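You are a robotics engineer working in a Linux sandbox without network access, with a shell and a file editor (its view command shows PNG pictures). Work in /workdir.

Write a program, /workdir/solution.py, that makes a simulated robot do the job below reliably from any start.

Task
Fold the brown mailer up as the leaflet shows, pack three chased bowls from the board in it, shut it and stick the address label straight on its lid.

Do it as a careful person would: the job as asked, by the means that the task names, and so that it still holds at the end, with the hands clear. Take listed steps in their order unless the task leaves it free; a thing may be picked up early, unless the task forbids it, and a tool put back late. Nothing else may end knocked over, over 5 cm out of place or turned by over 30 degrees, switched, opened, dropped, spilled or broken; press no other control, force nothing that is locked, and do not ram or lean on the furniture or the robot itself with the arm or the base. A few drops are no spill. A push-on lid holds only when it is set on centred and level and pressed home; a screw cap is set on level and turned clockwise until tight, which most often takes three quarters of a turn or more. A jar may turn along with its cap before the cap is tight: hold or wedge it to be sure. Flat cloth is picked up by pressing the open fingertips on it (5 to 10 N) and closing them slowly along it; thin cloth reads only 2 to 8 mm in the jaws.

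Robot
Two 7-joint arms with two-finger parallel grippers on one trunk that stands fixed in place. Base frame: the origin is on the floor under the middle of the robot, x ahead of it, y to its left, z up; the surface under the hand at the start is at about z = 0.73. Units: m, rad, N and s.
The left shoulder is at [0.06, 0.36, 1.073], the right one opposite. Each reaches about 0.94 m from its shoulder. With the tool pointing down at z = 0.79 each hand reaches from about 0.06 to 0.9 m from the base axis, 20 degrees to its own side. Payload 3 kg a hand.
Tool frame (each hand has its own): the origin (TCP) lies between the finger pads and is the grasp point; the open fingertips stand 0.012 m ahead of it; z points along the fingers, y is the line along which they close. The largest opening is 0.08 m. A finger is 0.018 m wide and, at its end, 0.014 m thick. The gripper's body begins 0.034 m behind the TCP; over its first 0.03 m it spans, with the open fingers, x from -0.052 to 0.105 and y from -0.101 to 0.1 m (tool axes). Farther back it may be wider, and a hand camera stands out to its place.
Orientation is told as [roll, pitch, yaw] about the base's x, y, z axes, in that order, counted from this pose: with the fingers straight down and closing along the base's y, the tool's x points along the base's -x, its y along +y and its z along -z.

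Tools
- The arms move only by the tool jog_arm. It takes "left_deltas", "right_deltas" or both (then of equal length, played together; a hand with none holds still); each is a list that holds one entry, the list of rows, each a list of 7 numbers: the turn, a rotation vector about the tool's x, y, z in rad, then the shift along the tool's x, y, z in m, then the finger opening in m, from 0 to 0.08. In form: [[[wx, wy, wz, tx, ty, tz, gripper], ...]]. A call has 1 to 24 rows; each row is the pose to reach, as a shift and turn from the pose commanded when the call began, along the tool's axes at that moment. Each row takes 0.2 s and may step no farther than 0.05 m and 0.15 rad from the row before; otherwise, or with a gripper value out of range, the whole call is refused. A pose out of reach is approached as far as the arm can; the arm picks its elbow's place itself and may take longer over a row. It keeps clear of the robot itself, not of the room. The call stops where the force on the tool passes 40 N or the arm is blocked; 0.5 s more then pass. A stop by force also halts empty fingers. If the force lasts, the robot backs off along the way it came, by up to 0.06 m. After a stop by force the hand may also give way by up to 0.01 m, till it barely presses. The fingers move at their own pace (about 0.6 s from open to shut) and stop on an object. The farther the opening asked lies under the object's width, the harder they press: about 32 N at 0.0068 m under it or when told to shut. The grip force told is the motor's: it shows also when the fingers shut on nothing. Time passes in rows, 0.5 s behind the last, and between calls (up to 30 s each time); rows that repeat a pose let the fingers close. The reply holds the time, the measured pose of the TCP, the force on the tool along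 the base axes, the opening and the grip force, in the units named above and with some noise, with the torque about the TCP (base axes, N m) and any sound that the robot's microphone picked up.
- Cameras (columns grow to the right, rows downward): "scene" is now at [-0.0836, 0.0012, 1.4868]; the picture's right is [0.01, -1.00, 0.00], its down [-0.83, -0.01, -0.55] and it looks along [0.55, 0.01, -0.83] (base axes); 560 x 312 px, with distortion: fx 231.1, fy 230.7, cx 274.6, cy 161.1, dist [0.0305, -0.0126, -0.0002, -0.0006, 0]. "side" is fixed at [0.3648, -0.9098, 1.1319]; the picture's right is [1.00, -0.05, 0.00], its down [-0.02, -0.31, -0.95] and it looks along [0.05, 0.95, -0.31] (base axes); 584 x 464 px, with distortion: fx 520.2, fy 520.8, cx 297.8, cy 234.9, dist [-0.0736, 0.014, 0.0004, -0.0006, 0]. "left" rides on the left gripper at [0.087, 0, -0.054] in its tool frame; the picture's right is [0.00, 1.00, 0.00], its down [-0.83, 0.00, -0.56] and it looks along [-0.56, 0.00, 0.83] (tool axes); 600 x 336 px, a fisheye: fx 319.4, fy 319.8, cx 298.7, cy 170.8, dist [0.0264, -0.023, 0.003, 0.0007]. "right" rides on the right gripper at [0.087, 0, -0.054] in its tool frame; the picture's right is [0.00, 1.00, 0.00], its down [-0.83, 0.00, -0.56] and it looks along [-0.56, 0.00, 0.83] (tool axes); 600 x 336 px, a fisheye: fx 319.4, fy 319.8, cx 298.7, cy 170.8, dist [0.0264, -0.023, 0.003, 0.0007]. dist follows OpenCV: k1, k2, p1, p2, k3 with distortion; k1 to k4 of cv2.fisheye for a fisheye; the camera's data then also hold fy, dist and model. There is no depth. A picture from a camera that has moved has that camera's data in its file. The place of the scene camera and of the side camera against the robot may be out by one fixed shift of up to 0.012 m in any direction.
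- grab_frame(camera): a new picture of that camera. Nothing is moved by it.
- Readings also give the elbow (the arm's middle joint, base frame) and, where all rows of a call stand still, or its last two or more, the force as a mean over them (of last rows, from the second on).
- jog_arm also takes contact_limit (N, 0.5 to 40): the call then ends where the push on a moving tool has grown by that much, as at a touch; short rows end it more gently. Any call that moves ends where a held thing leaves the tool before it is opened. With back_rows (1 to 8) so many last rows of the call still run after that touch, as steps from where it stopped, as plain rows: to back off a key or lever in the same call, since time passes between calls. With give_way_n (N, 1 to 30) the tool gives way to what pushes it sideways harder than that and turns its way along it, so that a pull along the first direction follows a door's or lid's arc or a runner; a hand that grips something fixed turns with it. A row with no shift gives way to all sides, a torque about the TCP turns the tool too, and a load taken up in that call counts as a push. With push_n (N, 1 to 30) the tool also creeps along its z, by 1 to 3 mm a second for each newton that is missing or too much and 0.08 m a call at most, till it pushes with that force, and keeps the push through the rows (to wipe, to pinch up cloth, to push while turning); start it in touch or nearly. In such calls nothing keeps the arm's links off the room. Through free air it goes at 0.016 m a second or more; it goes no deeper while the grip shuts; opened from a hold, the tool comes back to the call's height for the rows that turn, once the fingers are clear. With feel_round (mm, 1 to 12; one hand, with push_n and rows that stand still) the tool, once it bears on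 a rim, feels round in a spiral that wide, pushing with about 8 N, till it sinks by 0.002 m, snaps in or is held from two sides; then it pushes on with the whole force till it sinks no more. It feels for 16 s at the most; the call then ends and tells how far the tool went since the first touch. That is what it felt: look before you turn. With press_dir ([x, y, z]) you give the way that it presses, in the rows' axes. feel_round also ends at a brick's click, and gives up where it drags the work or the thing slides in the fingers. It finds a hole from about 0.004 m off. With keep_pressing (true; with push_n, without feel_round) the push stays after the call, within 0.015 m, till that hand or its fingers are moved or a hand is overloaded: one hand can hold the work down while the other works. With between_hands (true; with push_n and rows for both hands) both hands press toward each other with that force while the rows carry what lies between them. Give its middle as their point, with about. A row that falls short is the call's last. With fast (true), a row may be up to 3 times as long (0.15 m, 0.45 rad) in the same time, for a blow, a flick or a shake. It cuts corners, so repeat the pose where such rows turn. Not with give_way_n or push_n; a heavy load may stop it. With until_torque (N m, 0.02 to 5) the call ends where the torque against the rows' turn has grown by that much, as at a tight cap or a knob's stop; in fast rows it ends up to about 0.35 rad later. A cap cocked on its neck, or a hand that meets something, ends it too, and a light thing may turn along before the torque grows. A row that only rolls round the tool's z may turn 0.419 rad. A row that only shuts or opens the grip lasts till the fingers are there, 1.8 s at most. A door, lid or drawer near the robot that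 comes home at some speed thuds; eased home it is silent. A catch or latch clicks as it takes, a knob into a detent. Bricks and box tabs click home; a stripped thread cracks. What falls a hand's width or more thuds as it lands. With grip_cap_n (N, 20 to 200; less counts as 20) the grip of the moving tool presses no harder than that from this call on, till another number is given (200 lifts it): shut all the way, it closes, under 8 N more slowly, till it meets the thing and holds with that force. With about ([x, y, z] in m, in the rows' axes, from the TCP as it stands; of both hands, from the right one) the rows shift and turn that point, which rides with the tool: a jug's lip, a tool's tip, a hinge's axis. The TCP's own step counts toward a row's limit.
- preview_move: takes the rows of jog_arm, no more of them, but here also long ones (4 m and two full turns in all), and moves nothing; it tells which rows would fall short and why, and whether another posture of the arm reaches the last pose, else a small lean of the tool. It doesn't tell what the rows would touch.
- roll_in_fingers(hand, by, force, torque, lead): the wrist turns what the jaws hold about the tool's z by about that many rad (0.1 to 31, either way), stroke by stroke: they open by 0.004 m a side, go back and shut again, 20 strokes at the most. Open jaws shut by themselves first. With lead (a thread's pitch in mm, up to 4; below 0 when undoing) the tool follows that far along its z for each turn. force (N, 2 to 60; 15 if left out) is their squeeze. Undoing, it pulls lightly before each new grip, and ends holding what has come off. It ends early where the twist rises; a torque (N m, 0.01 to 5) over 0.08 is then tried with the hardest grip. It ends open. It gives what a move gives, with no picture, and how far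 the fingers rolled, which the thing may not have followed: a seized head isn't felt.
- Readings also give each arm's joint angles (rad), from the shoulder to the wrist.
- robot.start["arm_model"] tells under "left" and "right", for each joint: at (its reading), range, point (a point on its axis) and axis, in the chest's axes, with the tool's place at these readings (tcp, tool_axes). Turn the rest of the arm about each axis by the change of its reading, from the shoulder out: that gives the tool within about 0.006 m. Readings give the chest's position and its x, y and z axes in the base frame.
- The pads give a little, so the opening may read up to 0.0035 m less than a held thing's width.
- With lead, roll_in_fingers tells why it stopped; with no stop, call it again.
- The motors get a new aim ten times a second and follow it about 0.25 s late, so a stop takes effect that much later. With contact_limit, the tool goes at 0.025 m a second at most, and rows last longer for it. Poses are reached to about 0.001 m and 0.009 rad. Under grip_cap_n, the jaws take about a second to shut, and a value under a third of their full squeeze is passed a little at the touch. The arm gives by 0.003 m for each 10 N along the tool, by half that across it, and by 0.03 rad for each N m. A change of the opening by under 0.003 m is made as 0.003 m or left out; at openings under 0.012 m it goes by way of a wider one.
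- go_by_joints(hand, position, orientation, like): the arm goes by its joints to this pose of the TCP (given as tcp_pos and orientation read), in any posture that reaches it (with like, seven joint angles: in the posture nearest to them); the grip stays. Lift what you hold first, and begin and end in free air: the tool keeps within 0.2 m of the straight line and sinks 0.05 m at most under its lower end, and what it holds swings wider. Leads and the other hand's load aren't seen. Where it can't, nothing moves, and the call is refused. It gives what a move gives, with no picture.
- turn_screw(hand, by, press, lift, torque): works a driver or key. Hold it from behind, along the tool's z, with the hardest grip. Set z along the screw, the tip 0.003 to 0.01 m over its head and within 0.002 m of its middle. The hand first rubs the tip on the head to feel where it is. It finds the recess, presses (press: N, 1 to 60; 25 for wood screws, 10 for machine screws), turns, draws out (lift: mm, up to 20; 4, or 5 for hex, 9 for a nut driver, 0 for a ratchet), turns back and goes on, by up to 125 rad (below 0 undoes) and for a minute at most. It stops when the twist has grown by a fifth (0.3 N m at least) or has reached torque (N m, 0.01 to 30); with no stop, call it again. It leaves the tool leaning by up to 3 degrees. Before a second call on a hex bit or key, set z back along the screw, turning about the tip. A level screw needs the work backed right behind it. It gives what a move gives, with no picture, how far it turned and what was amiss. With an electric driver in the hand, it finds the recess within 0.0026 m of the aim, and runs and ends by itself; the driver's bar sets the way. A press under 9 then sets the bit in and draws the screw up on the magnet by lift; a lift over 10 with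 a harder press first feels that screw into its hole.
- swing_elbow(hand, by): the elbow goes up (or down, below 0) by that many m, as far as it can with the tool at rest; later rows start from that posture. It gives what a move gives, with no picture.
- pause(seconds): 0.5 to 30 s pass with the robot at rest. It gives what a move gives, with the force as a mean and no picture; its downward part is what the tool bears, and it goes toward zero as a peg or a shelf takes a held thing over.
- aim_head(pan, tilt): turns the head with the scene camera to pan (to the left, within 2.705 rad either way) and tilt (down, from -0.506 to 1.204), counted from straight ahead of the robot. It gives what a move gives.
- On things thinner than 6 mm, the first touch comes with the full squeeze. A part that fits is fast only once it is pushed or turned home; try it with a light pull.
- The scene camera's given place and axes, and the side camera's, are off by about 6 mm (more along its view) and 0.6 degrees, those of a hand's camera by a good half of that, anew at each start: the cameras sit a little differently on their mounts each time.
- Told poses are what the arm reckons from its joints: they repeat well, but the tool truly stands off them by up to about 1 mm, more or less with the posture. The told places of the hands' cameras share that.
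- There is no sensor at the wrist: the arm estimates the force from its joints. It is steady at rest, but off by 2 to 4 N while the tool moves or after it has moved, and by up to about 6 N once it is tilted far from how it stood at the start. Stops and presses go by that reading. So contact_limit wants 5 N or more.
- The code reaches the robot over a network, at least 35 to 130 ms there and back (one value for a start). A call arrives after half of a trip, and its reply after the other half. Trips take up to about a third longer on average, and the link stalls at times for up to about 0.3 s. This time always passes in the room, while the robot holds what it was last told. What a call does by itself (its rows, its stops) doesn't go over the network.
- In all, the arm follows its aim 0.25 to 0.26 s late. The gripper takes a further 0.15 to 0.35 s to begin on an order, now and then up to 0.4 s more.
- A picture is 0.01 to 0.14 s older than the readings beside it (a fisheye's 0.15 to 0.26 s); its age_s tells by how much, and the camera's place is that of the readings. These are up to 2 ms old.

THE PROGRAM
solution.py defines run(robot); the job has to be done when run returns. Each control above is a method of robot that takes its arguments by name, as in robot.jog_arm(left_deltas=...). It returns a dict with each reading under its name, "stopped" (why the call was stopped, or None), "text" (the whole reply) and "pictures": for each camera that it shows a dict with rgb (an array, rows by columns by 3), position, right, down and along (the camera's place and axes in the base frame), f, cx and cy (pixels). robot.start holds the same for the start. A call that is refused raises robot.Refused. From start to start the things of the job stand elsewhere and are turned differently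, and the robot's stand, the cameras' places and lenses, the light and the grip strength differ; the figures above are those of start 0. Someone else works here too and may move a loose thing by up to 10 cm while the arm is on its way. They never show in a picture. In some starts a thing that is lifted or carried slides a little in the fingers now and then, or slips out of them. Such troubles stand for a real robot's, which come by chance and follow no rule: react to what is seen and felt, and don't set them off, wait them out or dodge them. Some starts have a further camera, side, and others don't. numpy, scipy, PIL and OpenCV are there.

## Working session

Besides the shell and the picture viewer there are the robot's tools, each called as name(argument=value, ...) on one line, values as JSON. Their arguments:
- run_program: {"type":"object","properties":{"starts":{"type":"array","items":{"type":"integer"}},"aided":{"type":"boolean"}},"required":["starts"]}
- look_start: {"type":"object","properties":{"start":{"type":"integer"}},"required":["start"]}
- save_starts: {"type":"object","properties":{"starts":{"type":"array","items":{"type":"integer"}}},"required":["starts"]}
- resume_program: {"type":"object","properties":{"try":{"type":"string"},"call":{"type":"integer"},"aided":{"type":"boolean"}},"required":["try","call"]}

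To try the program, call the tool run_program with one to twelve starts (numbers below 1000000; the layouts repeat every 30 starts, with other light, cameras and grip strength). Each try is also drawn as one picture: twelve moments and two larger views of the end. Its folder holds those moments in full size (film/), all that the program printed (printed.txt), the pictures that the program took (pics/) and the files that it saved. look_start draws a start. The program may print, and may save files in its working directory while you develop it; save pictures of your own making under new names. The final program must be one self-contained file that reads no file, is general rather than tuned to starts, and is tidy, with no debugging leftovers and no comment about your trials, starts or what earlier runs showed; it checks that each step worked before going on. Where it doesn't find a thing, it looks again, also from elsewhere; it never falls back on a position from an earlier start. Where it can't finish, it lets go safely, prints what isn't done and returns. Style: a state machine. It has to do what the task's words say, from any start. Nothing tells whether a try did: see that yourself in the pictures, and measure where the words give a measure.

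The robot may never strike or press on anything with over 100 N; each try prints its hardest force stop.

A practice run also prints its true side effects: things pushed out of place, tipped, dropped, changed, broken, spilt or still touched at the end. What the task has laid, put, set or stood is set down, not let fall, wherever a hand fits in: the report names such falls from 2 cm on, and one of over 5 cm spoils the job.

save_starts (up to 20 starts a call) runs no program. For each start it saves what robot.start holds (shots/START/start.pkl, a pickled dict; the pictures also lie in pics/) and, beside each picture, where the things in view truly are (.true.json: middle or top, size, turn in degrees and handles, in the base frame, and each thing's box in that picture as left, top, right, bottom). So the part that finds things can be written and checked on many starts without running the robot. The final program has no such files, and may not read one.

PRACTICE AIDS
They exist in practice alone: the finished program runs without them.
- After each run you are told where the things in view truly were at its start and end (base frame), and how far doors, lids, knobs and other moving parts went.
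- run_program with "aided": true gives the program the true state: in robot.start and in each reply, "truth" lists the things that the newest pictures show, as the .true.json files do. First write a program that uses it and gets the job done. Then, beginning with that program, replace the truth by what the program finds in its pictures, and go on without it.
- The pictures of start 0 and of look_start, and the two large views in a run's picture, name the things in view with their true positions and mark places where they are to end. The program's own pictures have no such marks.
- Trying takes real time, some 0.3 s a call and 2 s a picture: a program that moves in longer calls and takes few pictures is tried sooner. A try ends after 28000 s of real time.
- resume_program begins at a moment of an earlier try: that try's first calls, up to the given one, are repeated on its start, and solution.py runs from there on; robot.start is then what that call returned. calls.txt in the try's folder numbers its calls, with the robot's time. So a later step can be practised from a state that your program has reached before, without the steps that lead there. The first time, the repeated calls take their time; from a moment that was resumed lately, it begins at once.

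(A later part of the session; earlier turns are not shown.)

```bash
cd /workdir; ls runs | tail -15; wc -l src/*.py; cat dev/final; cat dev/mk3
```

```text
110_start55
111_start55
112_start55
113_start62
113_start65
113_start67
113_start68
113_start69
113_start72
113_start75
113_start77
113_start81
113_start82
113_start85
113_start87
  168 src/a_geo.py
  272 src/b_arms.py
  196 src/c_moves.py
   77 src/d_layout.py
  208 src/d_scene.py
  200 src/d_view.py
  805 src/e_job.py
 1926 total
#!/bin/bash
cd /workdir; cat src/a_geo.py src/b_arms.py src/c_moves.py src/d_layout.py src/d_view.py src/d_scene.py src/e_job.py > solution.py; python3 -c "import ast;ast.parse(open('solution.py').read())"
#!/bin/bash
cd /workdir; cat src/a_geo.py src/b_arms.py src/c_moves.py src/d_layout.py src/d_view.py src/d_scene.py dev/dev2.py dev/shadow.py src/e_job.py $(for f in "$@"; do echo dev/$f; done) > solution.py; python3 -c "import ast;ast.parse(open('solution.py').read())"
```

```bash
cd /workdir; cat src/e_job.py | head -520
```

```text
# ---------------------------------------------------------------- the job

SAFE_HEIGHT = 235.0             # fingertips this high pass over the upright lid
HANDY_DEPTH, CRAMPED_DEPTH = 500.0, 380.0   # where the arms work best, and where the elbows run out of room
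BOWL_PLACES = [((34, -2), (56, 26)), ((-34, -2), (-56, 26)), ((0, -11), None)]    # set down at, pushed on to
LID_HELD = 93.0                 # the lid bends a little: held at this angle, the back wall stands square
TUCK_STARTED = 22               # bent this far, the tuck flap yields to a push before the lid does
TRIES = 3

State = namedtuple("State", "name action creases is_done")


def ears(side):
    return [part(side, "back ear"), part(side, "front ear")]


class Job:
    def __init__(self, robot):
        self.arms = Arms(robot)
        self.scene = Scene(self.arms)
        self.angles = self.scene.angles
        self.go, self.travel = self.arms.go, self.arms.travel
        self.work, self.wait = self.arms.work, self.arms.wait
        self.troubles = (Failed, robot.Refused)
        self.holding, self.latched = set(), set()
        self.attempt, self.berth, self.labelled = 0, None, False

    # ---- the state machine

    def states(self):
        """In the leaflet's order: what each state does, which creases it moves and how to tell that it worked."""
        def past(angle, *creases):
            return lambda: all(self.angles[name] > angle for name in creases)

        def side_states(side):
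            outer, walls = part(side, "outer"), ["front", "back"] * (side == LEFT)
            return [
                State(f"fold the {HAND[side]} ears in", lambda: self.fold_ears(side), walls + ears(side), past(55, *ears(side))),
                State(f"raise the {HAND[side]} side", lambda: self.raise_side(side), walls + [outer], past(25, outer)),
                State(f"roll the {HAND[side]} side in", lambda: self.fold_side(side), walls + [outer],
                      lambda: side in self.latched and past(78, outer)()),
            ]

        def wing_state(side):
            wing = part(side, "wing")
            return State(f"fold the {wing}", lambda: self.fold_wing(side), [wing], past(78, wing))

        front = ["front", part(LEFT, "front ear"), part(RIGHT, "front ear")]
        return [
            State("find the things", self.survey, [], lambda: self.scene.loose),
            State("lift the front wall", self.lift_front, front, lambda: self.holding or past(38, "front")()),
            State("crease the front wall", self.crease_front, front, past(88, "front")),
            State("start the back crease", self.crease_back, ["back", "front"], past(12, "back")),
            State("lift the back wall", self.lift_back, ["back"], past(33, "back")),
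            State("crease the back wall", self.push_back_over, ["back", "front"], past(76, "back")),
            *side_states(LEFT),
            *side_states(RIGHT),
            State("pack the bowls", self.pack, [], lambda: len(self.scene.packed) >= 3),
            State("fold the tuck flap", self.fold_tuck, [], past(55, "tuck")),
            wing_state(LEFT),
            wing_state(RIGHT),
            State("bend the lid forward", self.bend_lid, ["lid"], past(30, "lid")),
            State("shut the lid", self.shut, ["lid"], past(85, "lid")),
            State("stick the label on", self.stick_label, ["lid"], lambda: self.labelled),
        ]

    def run(self):
        states = self.states()
        while states and self.attempt < TRIES:
            if self.carry_out(states[0]):
                states, self.attempt = states[1:], 0
            else:
                self.attempt += 1
        if states:
            print("Not done:", "; ".join(state.name for state in states))
        self.withdraw()

    def carry_out(self, state):
        """One attempt at a state, followed by a look at what came of it."""
        print(f"{state.name}, attempt {self.attempt + 1}")
        if not (self.succeeds(self.square_up) and self.succeeds(state.action)):
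            self.withdraw()
        if (self.scene.loose or self.scene.packed) and not self.succeeds(self.look, *state.creases):
            self.withdraw()
            return False
        return state.is_done()

    def succeeds(self, action, *arguments):
        try:
            action(*arguments)
        except self.troubles as trouble:
            print(f"Trouble: {trouble}")
            return False
        return True

    def withdraw(self):
        """Backs out of the last stroke, lets go of what the hands hold or press and takes them up out of the work."""
        def lift(side):
            hand = self.arms[side]
            if side in self.holding or hand.opening < hand.width - 0.5:
                self.work({side: [hand.pose, min(hand.width + 20, 80)]}, GENTLE)
            if hand.pose.p[2] < SAFE_HEIGHT - 20:
                back = hand.pose @ Pose((0, 0, -50))
                self.go({side: [back, back.shifted(0, 0, max(SAFE_HEIGHT - back.p[2], 0))]}, 15)

        self.succeeds(self.arms.retrace)
        for side in sorted(HAND, key=lambda side: (side in self.holding, -self.arms[side].pose.p[2])):
            self.succeeds(lift, side)
        self.holding.clear()

    # ---- getting about

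    @property
    def box(self):
        return self.scene.box

    @property
    def lid(self):
        """The mailer's frame, tipped along with the lid where that has been bent off upright."""
        return self.box @ hinge(vec(0, HALF_DEPTH, MID + WALL_HEIGHT), EX, self.angles["lid"])

    def at(self, point, R):
        return self.box @ place(point, R)

    def outward(self, pose, side, x, y, z):
        """The pose shifted along the mailer's axes, x toward this side."""
        return pose.shifted(*self.box.R @ (side * x, y, z))

    def perch(self, side, farther=0):
        """Where a hand waits and looks at the mailer from."""
        x, y, _ = clear_of_shoulder(side, self.box.p + (side * (160 + farther), -110, 0))
        heading = np.degrees(np.arctan2(y - self.box.p[1] - 40, 160 + farther))
        return place((x, y, SAFE_HEIGHT + farther), attitude(side, heading))

    def rest(self, *sides):
        for side in sides:
            self.travel(side, self.perch(side))

    def look(self, *creases):
        """Looks at the mailer with the hands that do not hold it, and again from farther off if need be."""
        sides = [side for side in (RIGHT, LEFT) if side not in self.holding]
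        for farther in (0, 70):
            for side in sides:
                self.travel(side, self.perch(side, farther))
            if self.scene.follow(self.scene.views(*sides), creases, bool(self.holding)):
                return
        raise Failed("the mailer is not to be seen")

    def survey(self):
        self.go({side: [80, place((side * (330 + 30 * self.attempt), 400, 300), attitude(side, -90))] for side in HAND})
        overview, views = self.scene.find_blank(0.9 - 0.1 * self.attempt), []
        x, y, _ = self.box((0, 40, 0))
        for heading, dx, dy, z in ((-90, 210 + 40 * self.attempt, -150, 270), (0, 150, -60, 200)):
            self.go({side: [place(clear_of_shoulder(side, (x + side * dx, y + dy, z)), attitude(side, heading))]
                     for side in HAND})
            views += self.scene.views(LEFT, RIGHT)
        self.rest(LEFT, RIGHT)
        self.scene.take_stock(overview, views + self.scene.views(LEFT, RIGHT))

    def station(self, y, left_room, right_room, behind=80):
        """A square place for the mailer at depth y, near the middle, with this room to either side."""
        low, high = self.scene.free_span(y - 80, y + behind)
        low, high = low + left_room, high - right_room
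        return Pose((np.clip(0, low, high) if low < high else (low + high) / 2, y, 0))

    def depth(self, nearest, farthest):
        """The handiest depth for the mailer within these distances from the table's edge. The farthest
        keeps the hands off the leaflet that stands behind the work."""
        return max(np.clip(HANDY_DEPTH, self.scene.edge + nearest, self.scene.edge + farthest), CRAMPED_DEPTH)

    # ---- moving and holding the mailer

    def slide(self, goal):
        """Slides the flat blank over the table between two fingertips, one in a notch on either side."""
        def hands(boxes, out, *heights):
            return {side: [0] + [in_notch(side, box, out, z) for box in boxes for z in heights] for side in HAND}

        self.go(hands([self.box], 8, 110))
        self.go(hands([self.box], 8, 12), 14)
        self.work(hands([self.box], 8, 1), GENTLE)
        self.work(hands([self.box], 0, 1), GENTLE)
        self.work(hands(self.scene.free_way(goal), 0, 1), 12)
        self.scene.box = goal
        self.go(hands([goal], 3, 1, 100), 20)
        self.look()

    def pinch_front(self, side, x, lean, elbow=0):
        pose = self.box @ front_pinch(side, x, 89, lean)
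        self.travel(side, pose @ Pose((0, 0, -75)), elbow)
        self.go({side: [30, pose]}, 15)
        self.close_on(side, "front wall")
        self.angles["front"] = 89

    def close_on(self, side, panel):
        self.arms.seize(side, panel, 1, 11)
        self.holding.add(side)

    def carry(self, side, goal):
        """Draws the mailer to `goal` with the hand that holds it."""
        now = self.arms[side].aim
        then = goal @ self.box.inverse() @ now
        self.work({side: [now.shifted(0, 0, 2), then.shifted(0, 0, 2), then]}, 15)
        self.scene.box = self.berth = goal

    def move_to(self, goal):
        side = LEFT if LEFT in self.latched or self.angles[part(LEFT, "outer")] < 15 else RIGHT
        self.pinch_front(side, 70, 15)
        self.carry(side, goal)
        self.let_go(side)
        self.look()

    def square_up(self):
        """Puts the open mailer back where it was last set down, if it has been knocked out of that place."""
        if not self.berth or self.holding or self.angles["front"] < 75 or self.angles["lid"] > 20:
            return
        if np.linalg.norm(self.berth.p - self.box.p) > 20 or abs(yaw_of(self.box)) > 6:
            self.move_to(self.berth)

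    def bear_down(self, side, by):
        self.work({side: [self.arms[side].aim.shifted(0, 0, -by)]}, 2)

    def let_go(self, side, opening=30):
        self.work({side: [self.arms[side].pose]}, 2)
        self.arms.grip(side, opening)
        self.holding.discard(side)
        self.go({side: [self.arms[side].aim @ Pose((0, 0, -65))]}, 30)

    def pin(self, side, pose, opening, elbow=0):
        """Presses the card on the table with the fingertips at `pose`."""
        self.travel(side, pose.shifted(0, 0, 80), elbow)
        self.go({side: [opening, pose.shifted(0, 0, 16)]}, 20)
        self.work({side: [pose]}, GENTLE)
        self.bear_down(side, np.clip((16 - self.arms[side].force[2]) / 2.5, -2, 3))

    def hold_wall(self, side):
        pose = self.at((side * 99.8, -42, 32), attitude(side, -90, self.angles["lid"], -90))
        self.travel(side, pose.shifted(0, 0, 80))
        self.go({side: [40, pose]}, 16)
        self.arms.seize(side, "side wall", 6, 14)
        self.bear_down(side, 4)

    # ---- front and back wall

    def bring_to_edge(self):
        """Squares the blank with its front wall over the table's edge, where a finger gets under it.
        It has some play between the fingers, so each further slide aims past the goal by what was missing."""
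        edge = self.scene.edge
        least, most = 13, np.clip(edge - ROBOT_FRONT - 5, 21, 35)
        aim = goal = self.station(edge + HALF_DEPTH + FRONT_HEIGHT - (least + most) / 2, 232, 232)
        for _ in range(2 * TRIES):
            overhang = edge - self.box(wall_point("front", LIFTER_X, FRONT_HEIGHT, 0))[1]
            if least <= overhang <= most and abs(self.box.p[0] - goal.p[0]) < 15 and abs(yaw_of(self.box)) < 5:
                return
            self.slide(aim)
            x, y, _ = aim.p + np.clip(goal.p - self.box.p, -6, 6)
            aim = flat(x, y, yaw_of(aim) - np.clip(yaw_of(self.box), -2, 2))
        raise Failed("the blank does not slide into place")

    def lift_front(self):
        """Lifts the front wall by its overhanging edge, and closes the right hand on it once it is upright."""
        def closing(opening):
            return [opening, self.box @ front_lift(92, opening)]

        first = self.angles["front"]
        if first < 25:
            self.bring_to_edge()
        holder = self.box @ place((-52, 68, 1), turn(EX, -3.5) @ attitude(LEFT, 0, 20), (0, 42, TIP))
        start = self.box @ front_lift(first, gap=6 + first / 5)
        self.travel(RIGHT, start.shifted(30, max(360 - start.p[1], 0), 80), 30)
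        self.pin(LEFT, holder, 80)
        self.go({RIGHT: [80, start.shifted(0, 0, 22)]}, 20)
        self.go({RIGHT: [start]}, GENTLE)
        if self.arms[RIGHT].pose.p[2] > start.p[2] + 3:
            raise Failed("the finger does not get past the table's edge")
        self.work({RIGHT: [self.box @ front_lift(first)]}, 2)
        self.work({RIGHT: [self.box @ front_lift(angle) for angle in steps(first, 92, 6)]
                   + [item for opening in steps(80, 12, 14) for item in closing(opening)]})
        self.arms.ease(LEFT)
        self.close_on(RIGHT, "front wall")
        self.go({LEFT: [self.outward(holder, LEFT, 30, 0, 90)]}, 30)
        self.work({RIGHT: [self.box @ front_pinch(RIGHT, LIFTER_X, 90, LIFTER_LEAN, 37)]}, GENTLE)
        self.angles["front"] = 90

    def stand_front_up(self):
        """Takes the slanting front wall between the right fingers, which set it upright as they close."""
        def astride(share):
            return self.box @ front_pinch(RIGHT, LIFTER_X, 90, LIFTER_LEAN, 37).shifted(0, share * (rear + fore) / 2, 0)

        angle = self.angles["front"]
        rear, fore = 16 - 24 * cos(angle) / sin(angle), -16 - FRONT_HEIGHT * cos(angle)
        self.travel(RIGHT, astride(1).shifted(0, 0, 70))
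        self.go({RIGHT: [rear - fore, astride(1)]}, 15)
        self.work({RIGHT: [item for share in steps(1, 0, 0.2)
                           for item in (12 + share * (rear - fore - 12), astride(share))]})
        self.close_on(RIGHT, "front wall")

    def crease_front(self):
        """Leans the front wall over in the right hand; the left then presses it further by its edge,
        so that it springs back to square."""
        def presser(angle, bearing=4.0):
            return (self.box @ front_press(angle)).shifted(0, 0, -bearing)

        deepest, hand = 153 + 3 * self.attempt, self.arms[LEFT]
        if not self.holding:
            self.stand_front_up()
        self.carry(RIGHT, self.station(self.depth(75, 165), 232, 232, 220))
        self.angles["front"] = 90
        self.look()
        upright = self.box.inverse() @ self.arms[RIGHT].pose
        self.work({RIGHT: [self.box @ hinge(vec(0, -HALF_DEPTH, MID), -EX, angle) @ upright for angle in steps(0, 28, 4)]})
        self.travel(LEFT, presser(114, -50))
        self.go({LEFT: [0, presser(114, -10)]}, 10)
        self.work({LEFT: [presser(114, 6)]}, GENTLE)
        self.let_go(RIGHT)
        self.work({LEFT: [presser(angle) for angle in steps(114, deepest, 5)]}, 5)
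        for _ in range(3):
            self.wait(1)
            self.bear_down(LEFT, np.clip(hand.pose.p[2] - presser(deepest, 0).p[2], -3, 4))
        self.wait(3)
        self.work({LEFT: [presser(angle, 1) for angle in steps(deepest, 110, 6)]}, 6)
        self.go({LEFT: [presser(98, -10), presser(95, -50)]}, 12)
        self.angles.update({"front": springs_back_to(deepest), **{part(side, "front ear"): -34 for side in HAND}})

    def crease_back(self):
        """Tips the base up about the pinned back wall; let down again, it lifts the lid off the table."""
        def tipped(first, last):
            return [self.box @ tipping(angle) @ front_pinch(LEFT, 70, 89 - min(angle, 10), 15)
                    for angle in steps(first, last, 4)]

        holder = self.at((70, 100, -2), attitude(RIGHT, 90, 15, 45))
        self.pinch_front(LEFT, 70, 15)
        self.pin(RIGHT, holder, 0, 20)
        self.work({LEFT: tipped(0, 60)})
        self.wait(3)
        self.work({LEFT: tipped(60, 30)})
        self.arms.ease(RIGHT)
        self.go({RIGHT: [holder.shifted(10, 10, 42), holder.shifted(90, 10, 110)]}, 25)
        self.travel(RIGHT, self.at((270, 60, 200), attitude(RIGHT, 0)))
        self.work({LEFT: tipped(30, 0)})
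        self.angles["back"] = 22
        self.carry(LEFT, self.station(self.depth(45, 100), 232, 232, 220))
        self.let_go(LEFT)

    def lift_back(self):
        def lifter(first, last):
            return [self.box @ back_lift(angle) for angle in steps(first, last, 6)]

        first, holder = max(self.angles["back"], 21), self.at((-30, -22, -3), attitude(LEFT, -90, 8, -90))
        start = (self.box @ back_lift(first - 3)).shifted(13, 0, -4)
        self.travel(RIGHT, start.shifted(120, -20, 115))
        self.pin(LEFT, holder, 70)
        self.go({RIGHT: [0, start.shifted(45, 0, 45), start]}, 14)
        self.work({RIGHT: lifter(first, 100)}, 20)
        self.wait(3)
        self.work({RIGHT: lifter(100, 40)}, 25)
        self.angles["back"] = 54
        self.arms.ease(LEFT)
        self.go({LEFT: [holder.shifted(0, 0, 80)], RIGHT: [self.arms[RIGHT].aim.shifted(150, -20, 60)]}, 25)

    def push_back_over(self):
        def pusher(first, last, *height):
            return [self.box @ back_push(angle, *height) for angle in steps(first, last, 5)]

        first, holder = self.angles["back"], self.at((-198, 0, -4), attitude(LEFT, 0))
        start = (self.box @ back_push(first, 215)).shifted(0, 10, -22)
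        self.pin(LEFT, holder, 50)
        self.travel(RIGHT, self.outward(start, RIGHT, 170, -30, 50))
        self.go({RIGHT: [0, self.outward(start, RIGHT, 120, 0, 0), start]})
        self.work({RIGHT: pusher(first, 132)}, 20)
        self.work({RIGHT: [self.box @ back_push(132, 60), self.box @ back_push(134, 46)]}, 12)
        self.work({RIGHT: pusher(134, 158, 46)}, 4)
        self.wait(6)
        self.work({RIGHT: [self.box @ back_push(132, 46), self.box @ back_push(130)] + pusher(130, 78)}, 20)
        self.angles["back"] = 86
        self.arms.ease(LEFT)
        self.go({RIGHT: [self.arms[RIGHT].aim.shifted(0, 10, 60)], LEFT: [holder.shifted(0, 0, 110)]})
        self.go({RIGHT: [self.at((200, 30, 260), attitude(RIGHT, -90))]})

    # ---- ears and side walls

    def hold_front(self, side, *creases):
        """Takes the mailer by its front wall to where there is room to work on its other side, and holds it there."""
        if side in self.holding:
            return
        goal = self.station(self.depth(65, 260), *((240, 232) if side == RIGHT else (120, 326)))
        if self.box.p[1] < goal.p[1] - 50:
            self.move_to(goal)
        self.pinch_front(side, *FRONT_HOLDS[side])
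        self.carry(side, goal)
        self.bear_down(side, 6)
        self.look(*creases)

    def fold_ears(self, side):
        self.hold_front(-side)
        if self.angles[part(side, "back ear")] <= 55:
            self.fold_ear(side, "back ear", back_ear_push, (-23, 136, 66), [(52, -12, 120), (22, -8, 48)], (20, -10, 70))
        if self.angles[part(side, "front ear")] <= 55:
            self.fold_ear(side, "front ear", front_ear_push, (-45, 145, 72), [(0, 0, 70)], (25, -10, 70))

    def fold_side(self, side):
        outer, top, inner = (part(side, name) for name in SIDE_CHAIN)
        if self.angles[outer] < 78:
            self.arms.clicks = 0
        sprung_open = [outer, (top, inner)] * bool(self.attempt)
        self.hold_front(-side, *sprung_open)
        if side == LEFT:
            self.leave_front_leaning(RIGHT)
            self.scene.follow(self.scene.views(LEFT), ["back"])
            self.hold_lid()
        self.look(*sprung_open or [outer])
        self.roll_side(side)
        self.press_tabs_home(side)
        if side == RIGHT:
            self.bear_down(LEFT, -6)
            self.rest(RIGHT)
            self.carry(LEFT, self.station(self.depth(65, 260), 220, 240))
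        self.let_go(-side)
        self.go({-side: [self.outward(self.arms[-side].aim, -side, 0, -50, 0)]})
        self.angles["back"] = self.angles["front"] = 90

    def fold_ear(self, side, name, push, stroke, way_in, way_out):
        def pusher(first, last, size):
            poses = [push(side, self.angles, angle) for angle in steps(first, last, size)]
            return [item for opening, pose in poses for item in (opening, self.box @ pose)]

        first, deepest, last = stroke
        opening, start = push(side, self.angles, first)
        start = self.box @ start
        way_in = [self.outward(start, side, *shift) for shift in way_in]
        self.travel(side, way_in[0], 22 if (side, name) == (RIGHT, "back ear") else 0)
        self.go({side: [opening, *way_in, start]}, 20)
        self.work({side: pusher(first, deepest, 10)}, 10)
        self.wait(3)
        self.work({side: pusher(deepest, last, 12)}, 14)
        self.angles[part(side, name)] = springs_back_to(deepest - 8)
        self.go({side: [self.outward(self.arms[side].aim, side, *way_out)]}, 30)

    def raise_side(self, side):
        """The holding hand tips the mailer back, so that a finger gets under the side and raises it."""
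        def lifter(first, last, size):
            return [self.box @ side_lift(side, angle) for angle in steps(first, last, size)]

        self.hold_front(-side)
        holder, start = self.arms[-side].aim, self.box @ side_lift(side, 0, 24)
        tipped = [self.box @ tipping(angle) @ self.box.inverse() @ holder.shifted(0, 0, min(angle, 5))
                  for angle in range(0, 25, 3)]
        self.travel(side, self.outward(start, side, 35, -20, 90))
        self.go({side: [0, self.outward(start, side, 14, 0, 40)]})
        self.work({-side: tipped}, 8)
        self.go({side: [self.outward(start, side, 14, 0, 0), start]}, 12)
        self.work({-side: tipped[-2::-1],
                   side: [self.box @ side_lift(side, 20 * share, 24 * (1 - share)) for share in steps(0, 1, 1 / 8)]}, 5)
        self.work({side: lifter(20, 50, 6) + lifter(50, 92, 6)}, 10)
        self.wait(2)
        self.work({side: lifter(92, 52, 10) + lifter(52, 38, 14)}, 20)
        self.angles[part(side, "outer")] = 43
        self.go({side: [self.outward(self.arms[side].aim, side, 22, 0, 50)]}, 20)

    def leave_front_leaning(self, side):
        """Lets go of the front wall a little past square: an ear that points upward jams the rolled side."""
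        lean = self.box @ hinge(vec(0, -HALF_DEPTH, MID), -EX, 4) @ self.box.inverse()
        self.work({side: [lean @ self.arms[side].aim]}, 1)
        self.wait(2)
        self.let_go(side)
        self.angles["front"] = 91

    def hold_lid(self):
        """The right hand holds the back wall square, and the mailer down, by the end of the tuck flap."""
        first, now = self.angles["back"], self.arms[RIGHT].aim
        pose = self.box @ lid_pinch(first)
        above = pose @ Pose((0, 0, -45))
        self.go({RIGHT: [70, now.shifted(0, 0, above.p[2] - now.p[2]), above, pose]}, 30)
        self.close_on(RIGHT, "tuck flap")
        self.lean_lid(first, *steps(first, LID_HELD, 3))
        self.angles["back"] = 91

    def lean_lid(self, *angles):
        self.work({RIGHT: [(self.box @ lid_pinch(angle)).shifted(0, 0, -4) for angle in angles]}, 4)

    def roll_side(self, side):
        """Rolls the inner wall over the ears and squeezes it against the outer one."""
        def astride(x, z, opening=56):
            return self.box @ straddle(side, x, z, opening)

        def raised(angle):
            x, _, z = side_point(side, (angle, 0, 0), 111.3)[0]
            return astride(side * x + 14, z - 17)

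        def bent(angle):
            x, _, z = side_point(side, (90, angle, 0), WALL_HEIGHT + np.interp(angle, (0, 90), (40, 46)))[0]
            return astride(side * x + 14, z)

        def leaning(lean, opening):
            return [opening, self.box @ hinge(vec(side * 105, 0, 38), side * EY, lean) @ straddle(side, 105 - opening, 38, opening)]

        rolled_before = self.angles[part(side, "top")] > 28
        start = astride(35 + WALL_HEIGHT * cos(self.angles[part(side, "outer")]), 38, 80) if rolled_before else raised(38)
        self.travel(side, start.shifted(0, 0, 70))
        self.go({side: [80 if rolled_before else 56, start]}, 16)
        if rolled_before:
            reach_over = [(0, 80), (18, 80), (35, 80), (35, 64), (35, 48), (18, 45), (0, 42)]
            self.work({side: [item for state in reach_over for item in leaning(*state)]}, 6)
        else:
            self.work({side: [*map(raised, steps(38, 90, 6)), *map(bent, steps(0, 92, 8))]}, 8)
            self.wait(2)
            self.work({side: [astride(64, 42), 42, astride(63, 40, 42)]}, 4)
        self.work({side: [astride(63, 13, 42)]}, 4)
        for opening in (30, 20, 12):
            self.work({side: [opening, astride(105 - opening, 13, opening)]}, GENTLE)
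            self.wait(0.5)
        self.arms.grip(side, 0)

    def press_tabs_home(self, side):
        """Presses the palm on top of the squeezed wall till its tabs have clicked into their slots.
        Where they stand beside the slots, twisting the loose fingers about the wall eases them over.
        The first side to be rolled drags the back wall in under its top, so that wall is eased back."""
        def astride(z, twist=0):
            return self.at((side * 100, -5, z), attitude(side, twist - 90))
```

```bash
cd /workdir; sed -n 520,805p src/e_job.py
```

```text
            return self.at((side * 100, -5, z), attitude(side, twist - 90))

        for twist, lean in ((0, 89.5), (17, 89.5), (19, 87), (19, 91)):
            if self.arms[side].width > 18:
                break
            self.arms.grip(side, 15)
            if side == LEFT:
                self.lean_lid(lean)
            self.go({side: [astride(14)]}, GENTLE)
            self.arms.grip(side, 10)
            self.work({side: [astride(8), *(astride(8, angle) for angle in steps(0, twist, 0.7)), astride(8)]}, GENTLE)
            self.work({side: [astride(3)]}, 2)
            self.wait(1)
            self.work({side: [astride(13)]}, GENTLE)
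            if self.arms.clicks:
                break
        if side == LEFT:
            self.lean_lid(LID_HELD)
        self.arms.grip(side, 70)
        if self.arms.clicks:
            self.latched.add(side)
        self.angles.update({part(side, name): 90 for name in ("front ear", "back ear")})
        self.angles.update({part(side, name): 90 if side in self.latched else 54 for name in SIDE_CHAIN})
        self.go({side: [astride(100)]}, 20)

    # ---- the bowls

    def pack(self):
        self.travel(RIGHT, place((320, self.box.p[1], SAFE_HEIGHT), attitude(RIGHT, -45)))
        if self.attempt:
            self.look_into_box()
        for _ in range(3 - len(self.scene.packed)):
            count = len(self.scene.packed)
            self.pack_bowl(*BOWL_PLACES[count])
            self.look_into_box()
            if len(self.scene.packed) <= count:
                raise Failed("the bowl is not in the mailer")

    def look_into_box(self):
        self.travel(LEFT, self.at((0, -30, 120), attitude(LEFT, -90)))
        views = self.scene.views(LEFT, RIGHT)
        self.scene.follow(views, [])
        self.scene.find_packed_bowls(views[0])
        self.go({LEFT: [self.at((-260, -40, 150), attitude(LEFT, -90))]})

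    def find_bowl(self):
        """Brings the open left hand over the nearest loose bowl, and returns the middle of its rim."""
        R = attitude(LEFT, -90)
        lookouts = [self.scene.board((0, y, 220)) for y in (-60, 90)] + [self.box((-200, -40, 220))]
        bowl = None
        for _ in range(8):
            if not self.scene.loose and not lookouts:
                break
            if bowl is not None and not is_apart(bowl, self.scene.loose):
                target = min(self.scene.loose, key=lambda other: np.linalg.norm(other - bowl))
                if height < 100:
                    return target
                bowl, height = target, 75
                self.go({LEFT: [upright_or_leaning(LEFT, (*bowl[:2], height + TIP))]})
            else:
                bowl, height = min(self.scene.loose, key=lambda p: p[1], default=None), 150
                point = lookouts.pop(0) if bowl is None else (bowl[0], bowl[1] - 20, height)
                self.travel(LEFT, place(clear_of_shoulder(LEFT, point), R))
                self.arms.grip(LEFT, 80)
            self.scene.find_loose_bowls(*self.scene.views(LEFT))
        raise Failed("no loose bowl is to be seen")

    def pack_bowl(self, spot, corner):
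        R = attitude(LEFT, -90)

        def inside(x, y, z):
            return self.at((x, y, z), R)

        def above(z):
            return upright_or_leaning(LEFT, (*bowl[:2], z + TIP))

        bowl = self.find_bowl()
        self.go({LEFT: [above(55), above(bowl[2] - 11)]}, 15)
        self.arms.seize(LEFT, "bowl", 46, 58)
        self.scene.loose = [other for other in self.scene.loose if other is not bowl]
        x, y = spot
        abreast = place((min(bowl[0], self.box.p[0] - 240), self.box((0, y, 0))[1], 54), R)
        self.work({LEFT: [above(54), abreast, inside(-160, y, 54), inside(-150, y, 80), inside(x, y, 80),
                          inside(x, y, 22)]}, 35, bears=())
        self.work({LEFT: [inside(x, y, 13)]}, 1.5)
        self.arms.grip(LEFT, 62)
        self.go({LEFT: [inside(x, y, 45)]}, 20)
        if corner:
            self.go({LEFT: [24, inside(x, y, 46), inside(x, y - 40, 45), inside(x, y - 40, 14)]}, 15)
            self.work({LEFT: [inside(x, y - 30, 14), inside(corner[0], corner[1] - 33, 14)]}, 6)
            self.go({LEFT: [inside(corner[0], corner[1] - 40, 14)]}, 6)
        self.go({LEFT: [inside(x, -30, 100), 80, inside(0, -30, 120)]})

    # ---- tuck flap, wings and lid

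    def fold_tuck(self):
        self.hold_wall(RIGHT)
        if self.attempt:
            self.look_at_tuck()
        if self.angles["tuck"] < TUCK_STARTED:
            self.start_tuck()
            self.look_at_tuck()
        if self.angles["tuck"] < TUCK_STARTED:
            raise Failed("the tuck flap has not taken a bend")
        self.push_tuck_over()
        self.look_at_tuck()
        self.rest(LEFT)
        self.let_go(RIGHT, 40)

    def look_at_tuck(self):
        """The tuck flap stands too high to be seen from the perches."""
        self.travel(LEFT, self.at((-60, 40, SAFE_HEIGHT + 25), attitude(LEFT, 0)))
        self.arms.grip(LEFT, 80)
        if not self.scene.follow(self.scene.views(LEFT), ["tuck", "lid"], held=True):
            raise Failed("the tuck flap is not to be seen")
        if self.angles["lid"] < 7:
            self.angles["lid"] = 0

    def start_tuck(self):
        def pinched(first, last, size):
            return [self.lid @ tuck_pinch(angle) for angle in steps(first, last, size)]

        first = self.angles["tuck"]
        pose = self.lid @ tuck_pinch(first)
        self.travel(LEFT, pose @ Pose((0, 0, -60)))
        self.go({LEFT: [40, pose]}, 15)
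        self.arms.seize(LEFT, "tuck flap", 1, 11)
        self.work({LEFT: pinched(first, 62, 4)})
        self.wait(3)
        self.work({LEFT: pinched(62, 31, 6)})
        self.angles["tuck"] = 31
        self.arms.grip(LEFT, 30)
        clear = self.arms[LEFT].aim @ Pose((0, 0, -45))
        self.go({LEFT: [clear, clear.shifted(0, 0, 45)]}, 20)

    def push_tuck_over(self):
        first = min(self.angles["tuck"], 50) - 13
        start, end = self.lid @ tuck_push(first), self.lid @ tuck_push(125)
        self.go({LEFT: [30, start.shifted(0, 0, 45), start]}, 15)
        self.work({LEFT: [self.lid @ tuck_push(angle) for angle in steps(first, 125, 6)]}, 6)
        self.wait(5)
        self.work({LEFT: [80, self.outward(end, LEFT, 0, -16, 0)]}, GENTLE)
        self.angles["tuck"] = springs_back_to(125)
        self.go({LEFT: [self.outward(end, LEFT, 0, -18, 90)]}, 20)

    def fold_wing(self, side):
        def pusher(first, last, size):
            return [self.lid @ wing_push(side, angle) for angle in steps(first, last, size)]

        start = self.lid @ wing_push(side, -12)
        self.travel(side, self.outward(start, side, 80, -20, 90))
        self.hold_wall(-side)
        self.go({side: [0, self.outward(start, side, 40, 0, 20), start]}, 25)
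        self.work({side: pusher(-12, 164, 8)}, 8)
        self.wait(6)
        self.work({side: pusher(164, 80, 12)}, 12)
        self.angles[part(side, "wing")] = 88
        self.go({side: [self.outward(self.arms[side].aim, side, 90, -30, 50)]})
        self.let_go(-side, 40)

    def bend_lid(self):
        def drawn(first, last):
            return [self.box @ lid_draw(angle) for angle in steps(first, last, 3)]

        first = self.angles["lid"]
        start = self.box @ lid_draw(first)
        self.travel(RIGHT, start.shifted(0, 0, 70))
        self.go({RIGHT: [0, start.shifted(0, 0, 18)]}, 10)
        self.work({RIGHT: [start]}, GENTLE)
        self.work({RIGHT: drawn(first, 78)}, 6)
        self.wait(3)
        self.work({RIGHT: drawn(78, 45)}, 8)
        self.angles["lid"] = springs_back_to(78)
        self.go({RIGHT: [self.arms[RIGHT].aim.shifted(0, 0, 60)]}, 12)

    def shut(self):
        def astride(states):
            poses = [lid_straddle(*state) for state in states]
            return [item for opening, pose in poses for item in (opening, self.box @ pose)]

        tuck = self.angles["tuck"]
        opening, start = astride([(60, tuck)])
        home = astride([(90, 114, 1)])[1]
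        stop = self.box @ backstop()
        behind = self.outward(stop, LEFT, 0, 22, 0)
        self.travel(LEFT, self.outward(behind, LEFT, 130, 0, 130), 25)
        self.go({LEFT: [80, self.outward(behind, LEFT, 20, 10, 70), behind]}, 25)
        self.work({LEFT: [stop]}, GENTLE)
        self.travel(RIGHT, self.outward(start, RIGHT, 20, -15, 90))
        self.go({RIGHT: [opening, start.shifted(0, 0, 50)]}, 15)
        self.work({RIGHT: [start]}, 4)
        self.work({RIGHT: astride((60, angle) for angle in steps(tuck, 118, 4))}, GENTLE)
        self.wait(0.5)
        self.work({RIGHT: astride((angle, 179 - angle) for angle in steps(60, 70, 2))}, GENTLE)
        self.work({RIGHT: astride([(72, 114, 0.25), (74, 114, 0.45)])}, GENTLE)
        self.go({LEFT: [behind, self.outward(behind, LEFT, 30, 25, 30), self.outward(behind, LEFT, 170, 10, 60)]}, 25)
        self.work({RIGHT: astride((angle, 114, min((angle - 70) / 8, 1)) for angle in steps(74, 90, 2))}, GENTLE)
        self.bear_down(RIGHT, 7)
        self.wait(3)
        self.work({RIGHT: [home]}, GENTLE)
        self.angles["lid"] = 90
        self.go({RIGHT: [home.shifted(0, 0, 70)]}, 12)

    # ---- the label

    def stick_label(self):
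        def room(way):
            wrist = (self.scene.label @ label_pinch(way, -56, 59))(WRIST)
            return min(np.linalg.norm(wrist - SHOULDER), ROOMY)

        label = self.label_on_lid() if self.attempt else None
        if not label:
            way = max(HAND, key=room)
            self.take_label(way)
            self.lay_label(way)
            self.look("lid")
            label = self.label_on_lid()
        if not label:
            raise Failed("the label is not on the lid")
        self.press_label(label)
        self.labelled = True

    def travel_sideways(self, way, pose):
        self.travel(RIGHT, pose, wrist=(1.5 * way, 1.3, -0.7 * way))

    def take_label(self, way):
        """Peels the label off its feeder. If it is gone from there it may cling to a finger, so they shut all the same."""
        self.travel(RIGHT, place(clear_of_shoulder(RIGHT, self.scene.label((-40, -20, 130))), attitude(RIGHT, -60)))
        label = self.scene.find_label(self.scene.views(RIGHT), self.scene.label, (120, 120))
        if not label:
            return self.arms.grip(RIGHT, 0)
        self.scene.set_label(label)
        pinch = label @ label_pinch(way, -26, 4)
        before = pinch.shifted(*label.R @ (0, -30, 30))
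        self.travel_sideways(way, before.shifted(0, 0, 40))
        self.go({RIGHT: [44, before]}, 15)
        self.go({RIGHT: [pinch]}, 8)
        self.arms.grip(RIGHT, 0)
        self.work({RIGHT: [pinch.shifted(*label.R @ (0, -14, 70))]}, 5)

    def lay_label(self, way):
        """Sets the label's far edge on the lid and rolls it down from there, allowing for how it sits in the fingers.
        The left hand holds it down while the right one pulls free of the glue."""
        hand, seat = self.arms[RIGHT], held_label(way)
        aside = self.at((-200, 100, SAFE_HEIGHT), attitude(LEFT, 20))
        self.travel(LEFT, aside)
        self.travel_sideways(way, self.box @ label_lowered(way, LABEL_TOUCH + 40))
        self.travel(LEFT, self.at((-50, 150, 225), attitude(LEFT, 60)))
        self.go({RIGHT: [self.box @ label_lowered(way, LABEL_TOUCH + 15)]}, 10)
        views = self.scene.views(LEFT)
        self.scene.follow(views, [])
        held = self.scene.find_label(views, hand.pose @ seat, (18, 18))
        if not held:
            raise Failed("the label is not in the fingers")
        slip = (hand.pose @ seat).inverse() @ held
        regrip = seat @ flat(slip.p[0], 0, yaw_of(slip)).inverse() @ seat.inverse()
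        heights = steps(LABEL_TOUCH + 15, 15, 3)
        self.work({RIGHT: [self.box @ label_lowered(way, height) @ regrip for height in heights]}, GENTLE)
        holder = self.box @ label_holder()
        self.go({LEFT: [12, self.outward(holder, LEFT, 0, 50, 90), holder.shifted(0, 0, 20)]}, 25)
        self.work({LEFT: [holder.shifted(0, 0, -5)]}, GENTLE)
        self.work({RIGHT: [10, hand.aim @ Pose((0, 5 * way, 0))]}, GENTLE)
        self.wait(1)
        self.work({RIGHT: [self.outward(hand.aim, RIGHT, 0, -45, 0)]}, GENTLE)
        self.arms.ease(LEFT)
        self.go({LEFT: [holder.shifted(0, 0, 20), self.outward(holder, LEFT, 60, 70, 110)]}, 25)
        self.go({RIGHT: [self.outward(hand.aim, RIGHT, 0, -10, 90)]}, 15)
        self.travel(LEFT, aside)

    def label_on_lid(self):
        return self.scene.find_label(self.scene.views(LEFT, RIGHT), self.box @ Pose((0, 0, RIM - 2)), (66, 24))

    def press_label(self, label):
        """Dabs the label down all over, from its stuck end on."""
        def tip(x, y, z):
            return label @ place((x, y, z), attitude(RIGHT, -90))

        spots = [(x, y) for y in (30, 10, -10, -30) for x in (-15, 15)]
        self.travel(RIGHT, tip(*spots[0], 60))
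        self.go({RIGHT: [0, tip(*spots[0], 12)]}, 15)
        self.work({RIGHT: [tip(*spot, z) for spot in spots for z in (8, 3, 1, -1, -3, -5, -5, 8)]}, 5)
        self.go({RIGHT: [tip(*spots[-1], 60)]}, 20)


def run(robot):
    Job(robot).run()
```

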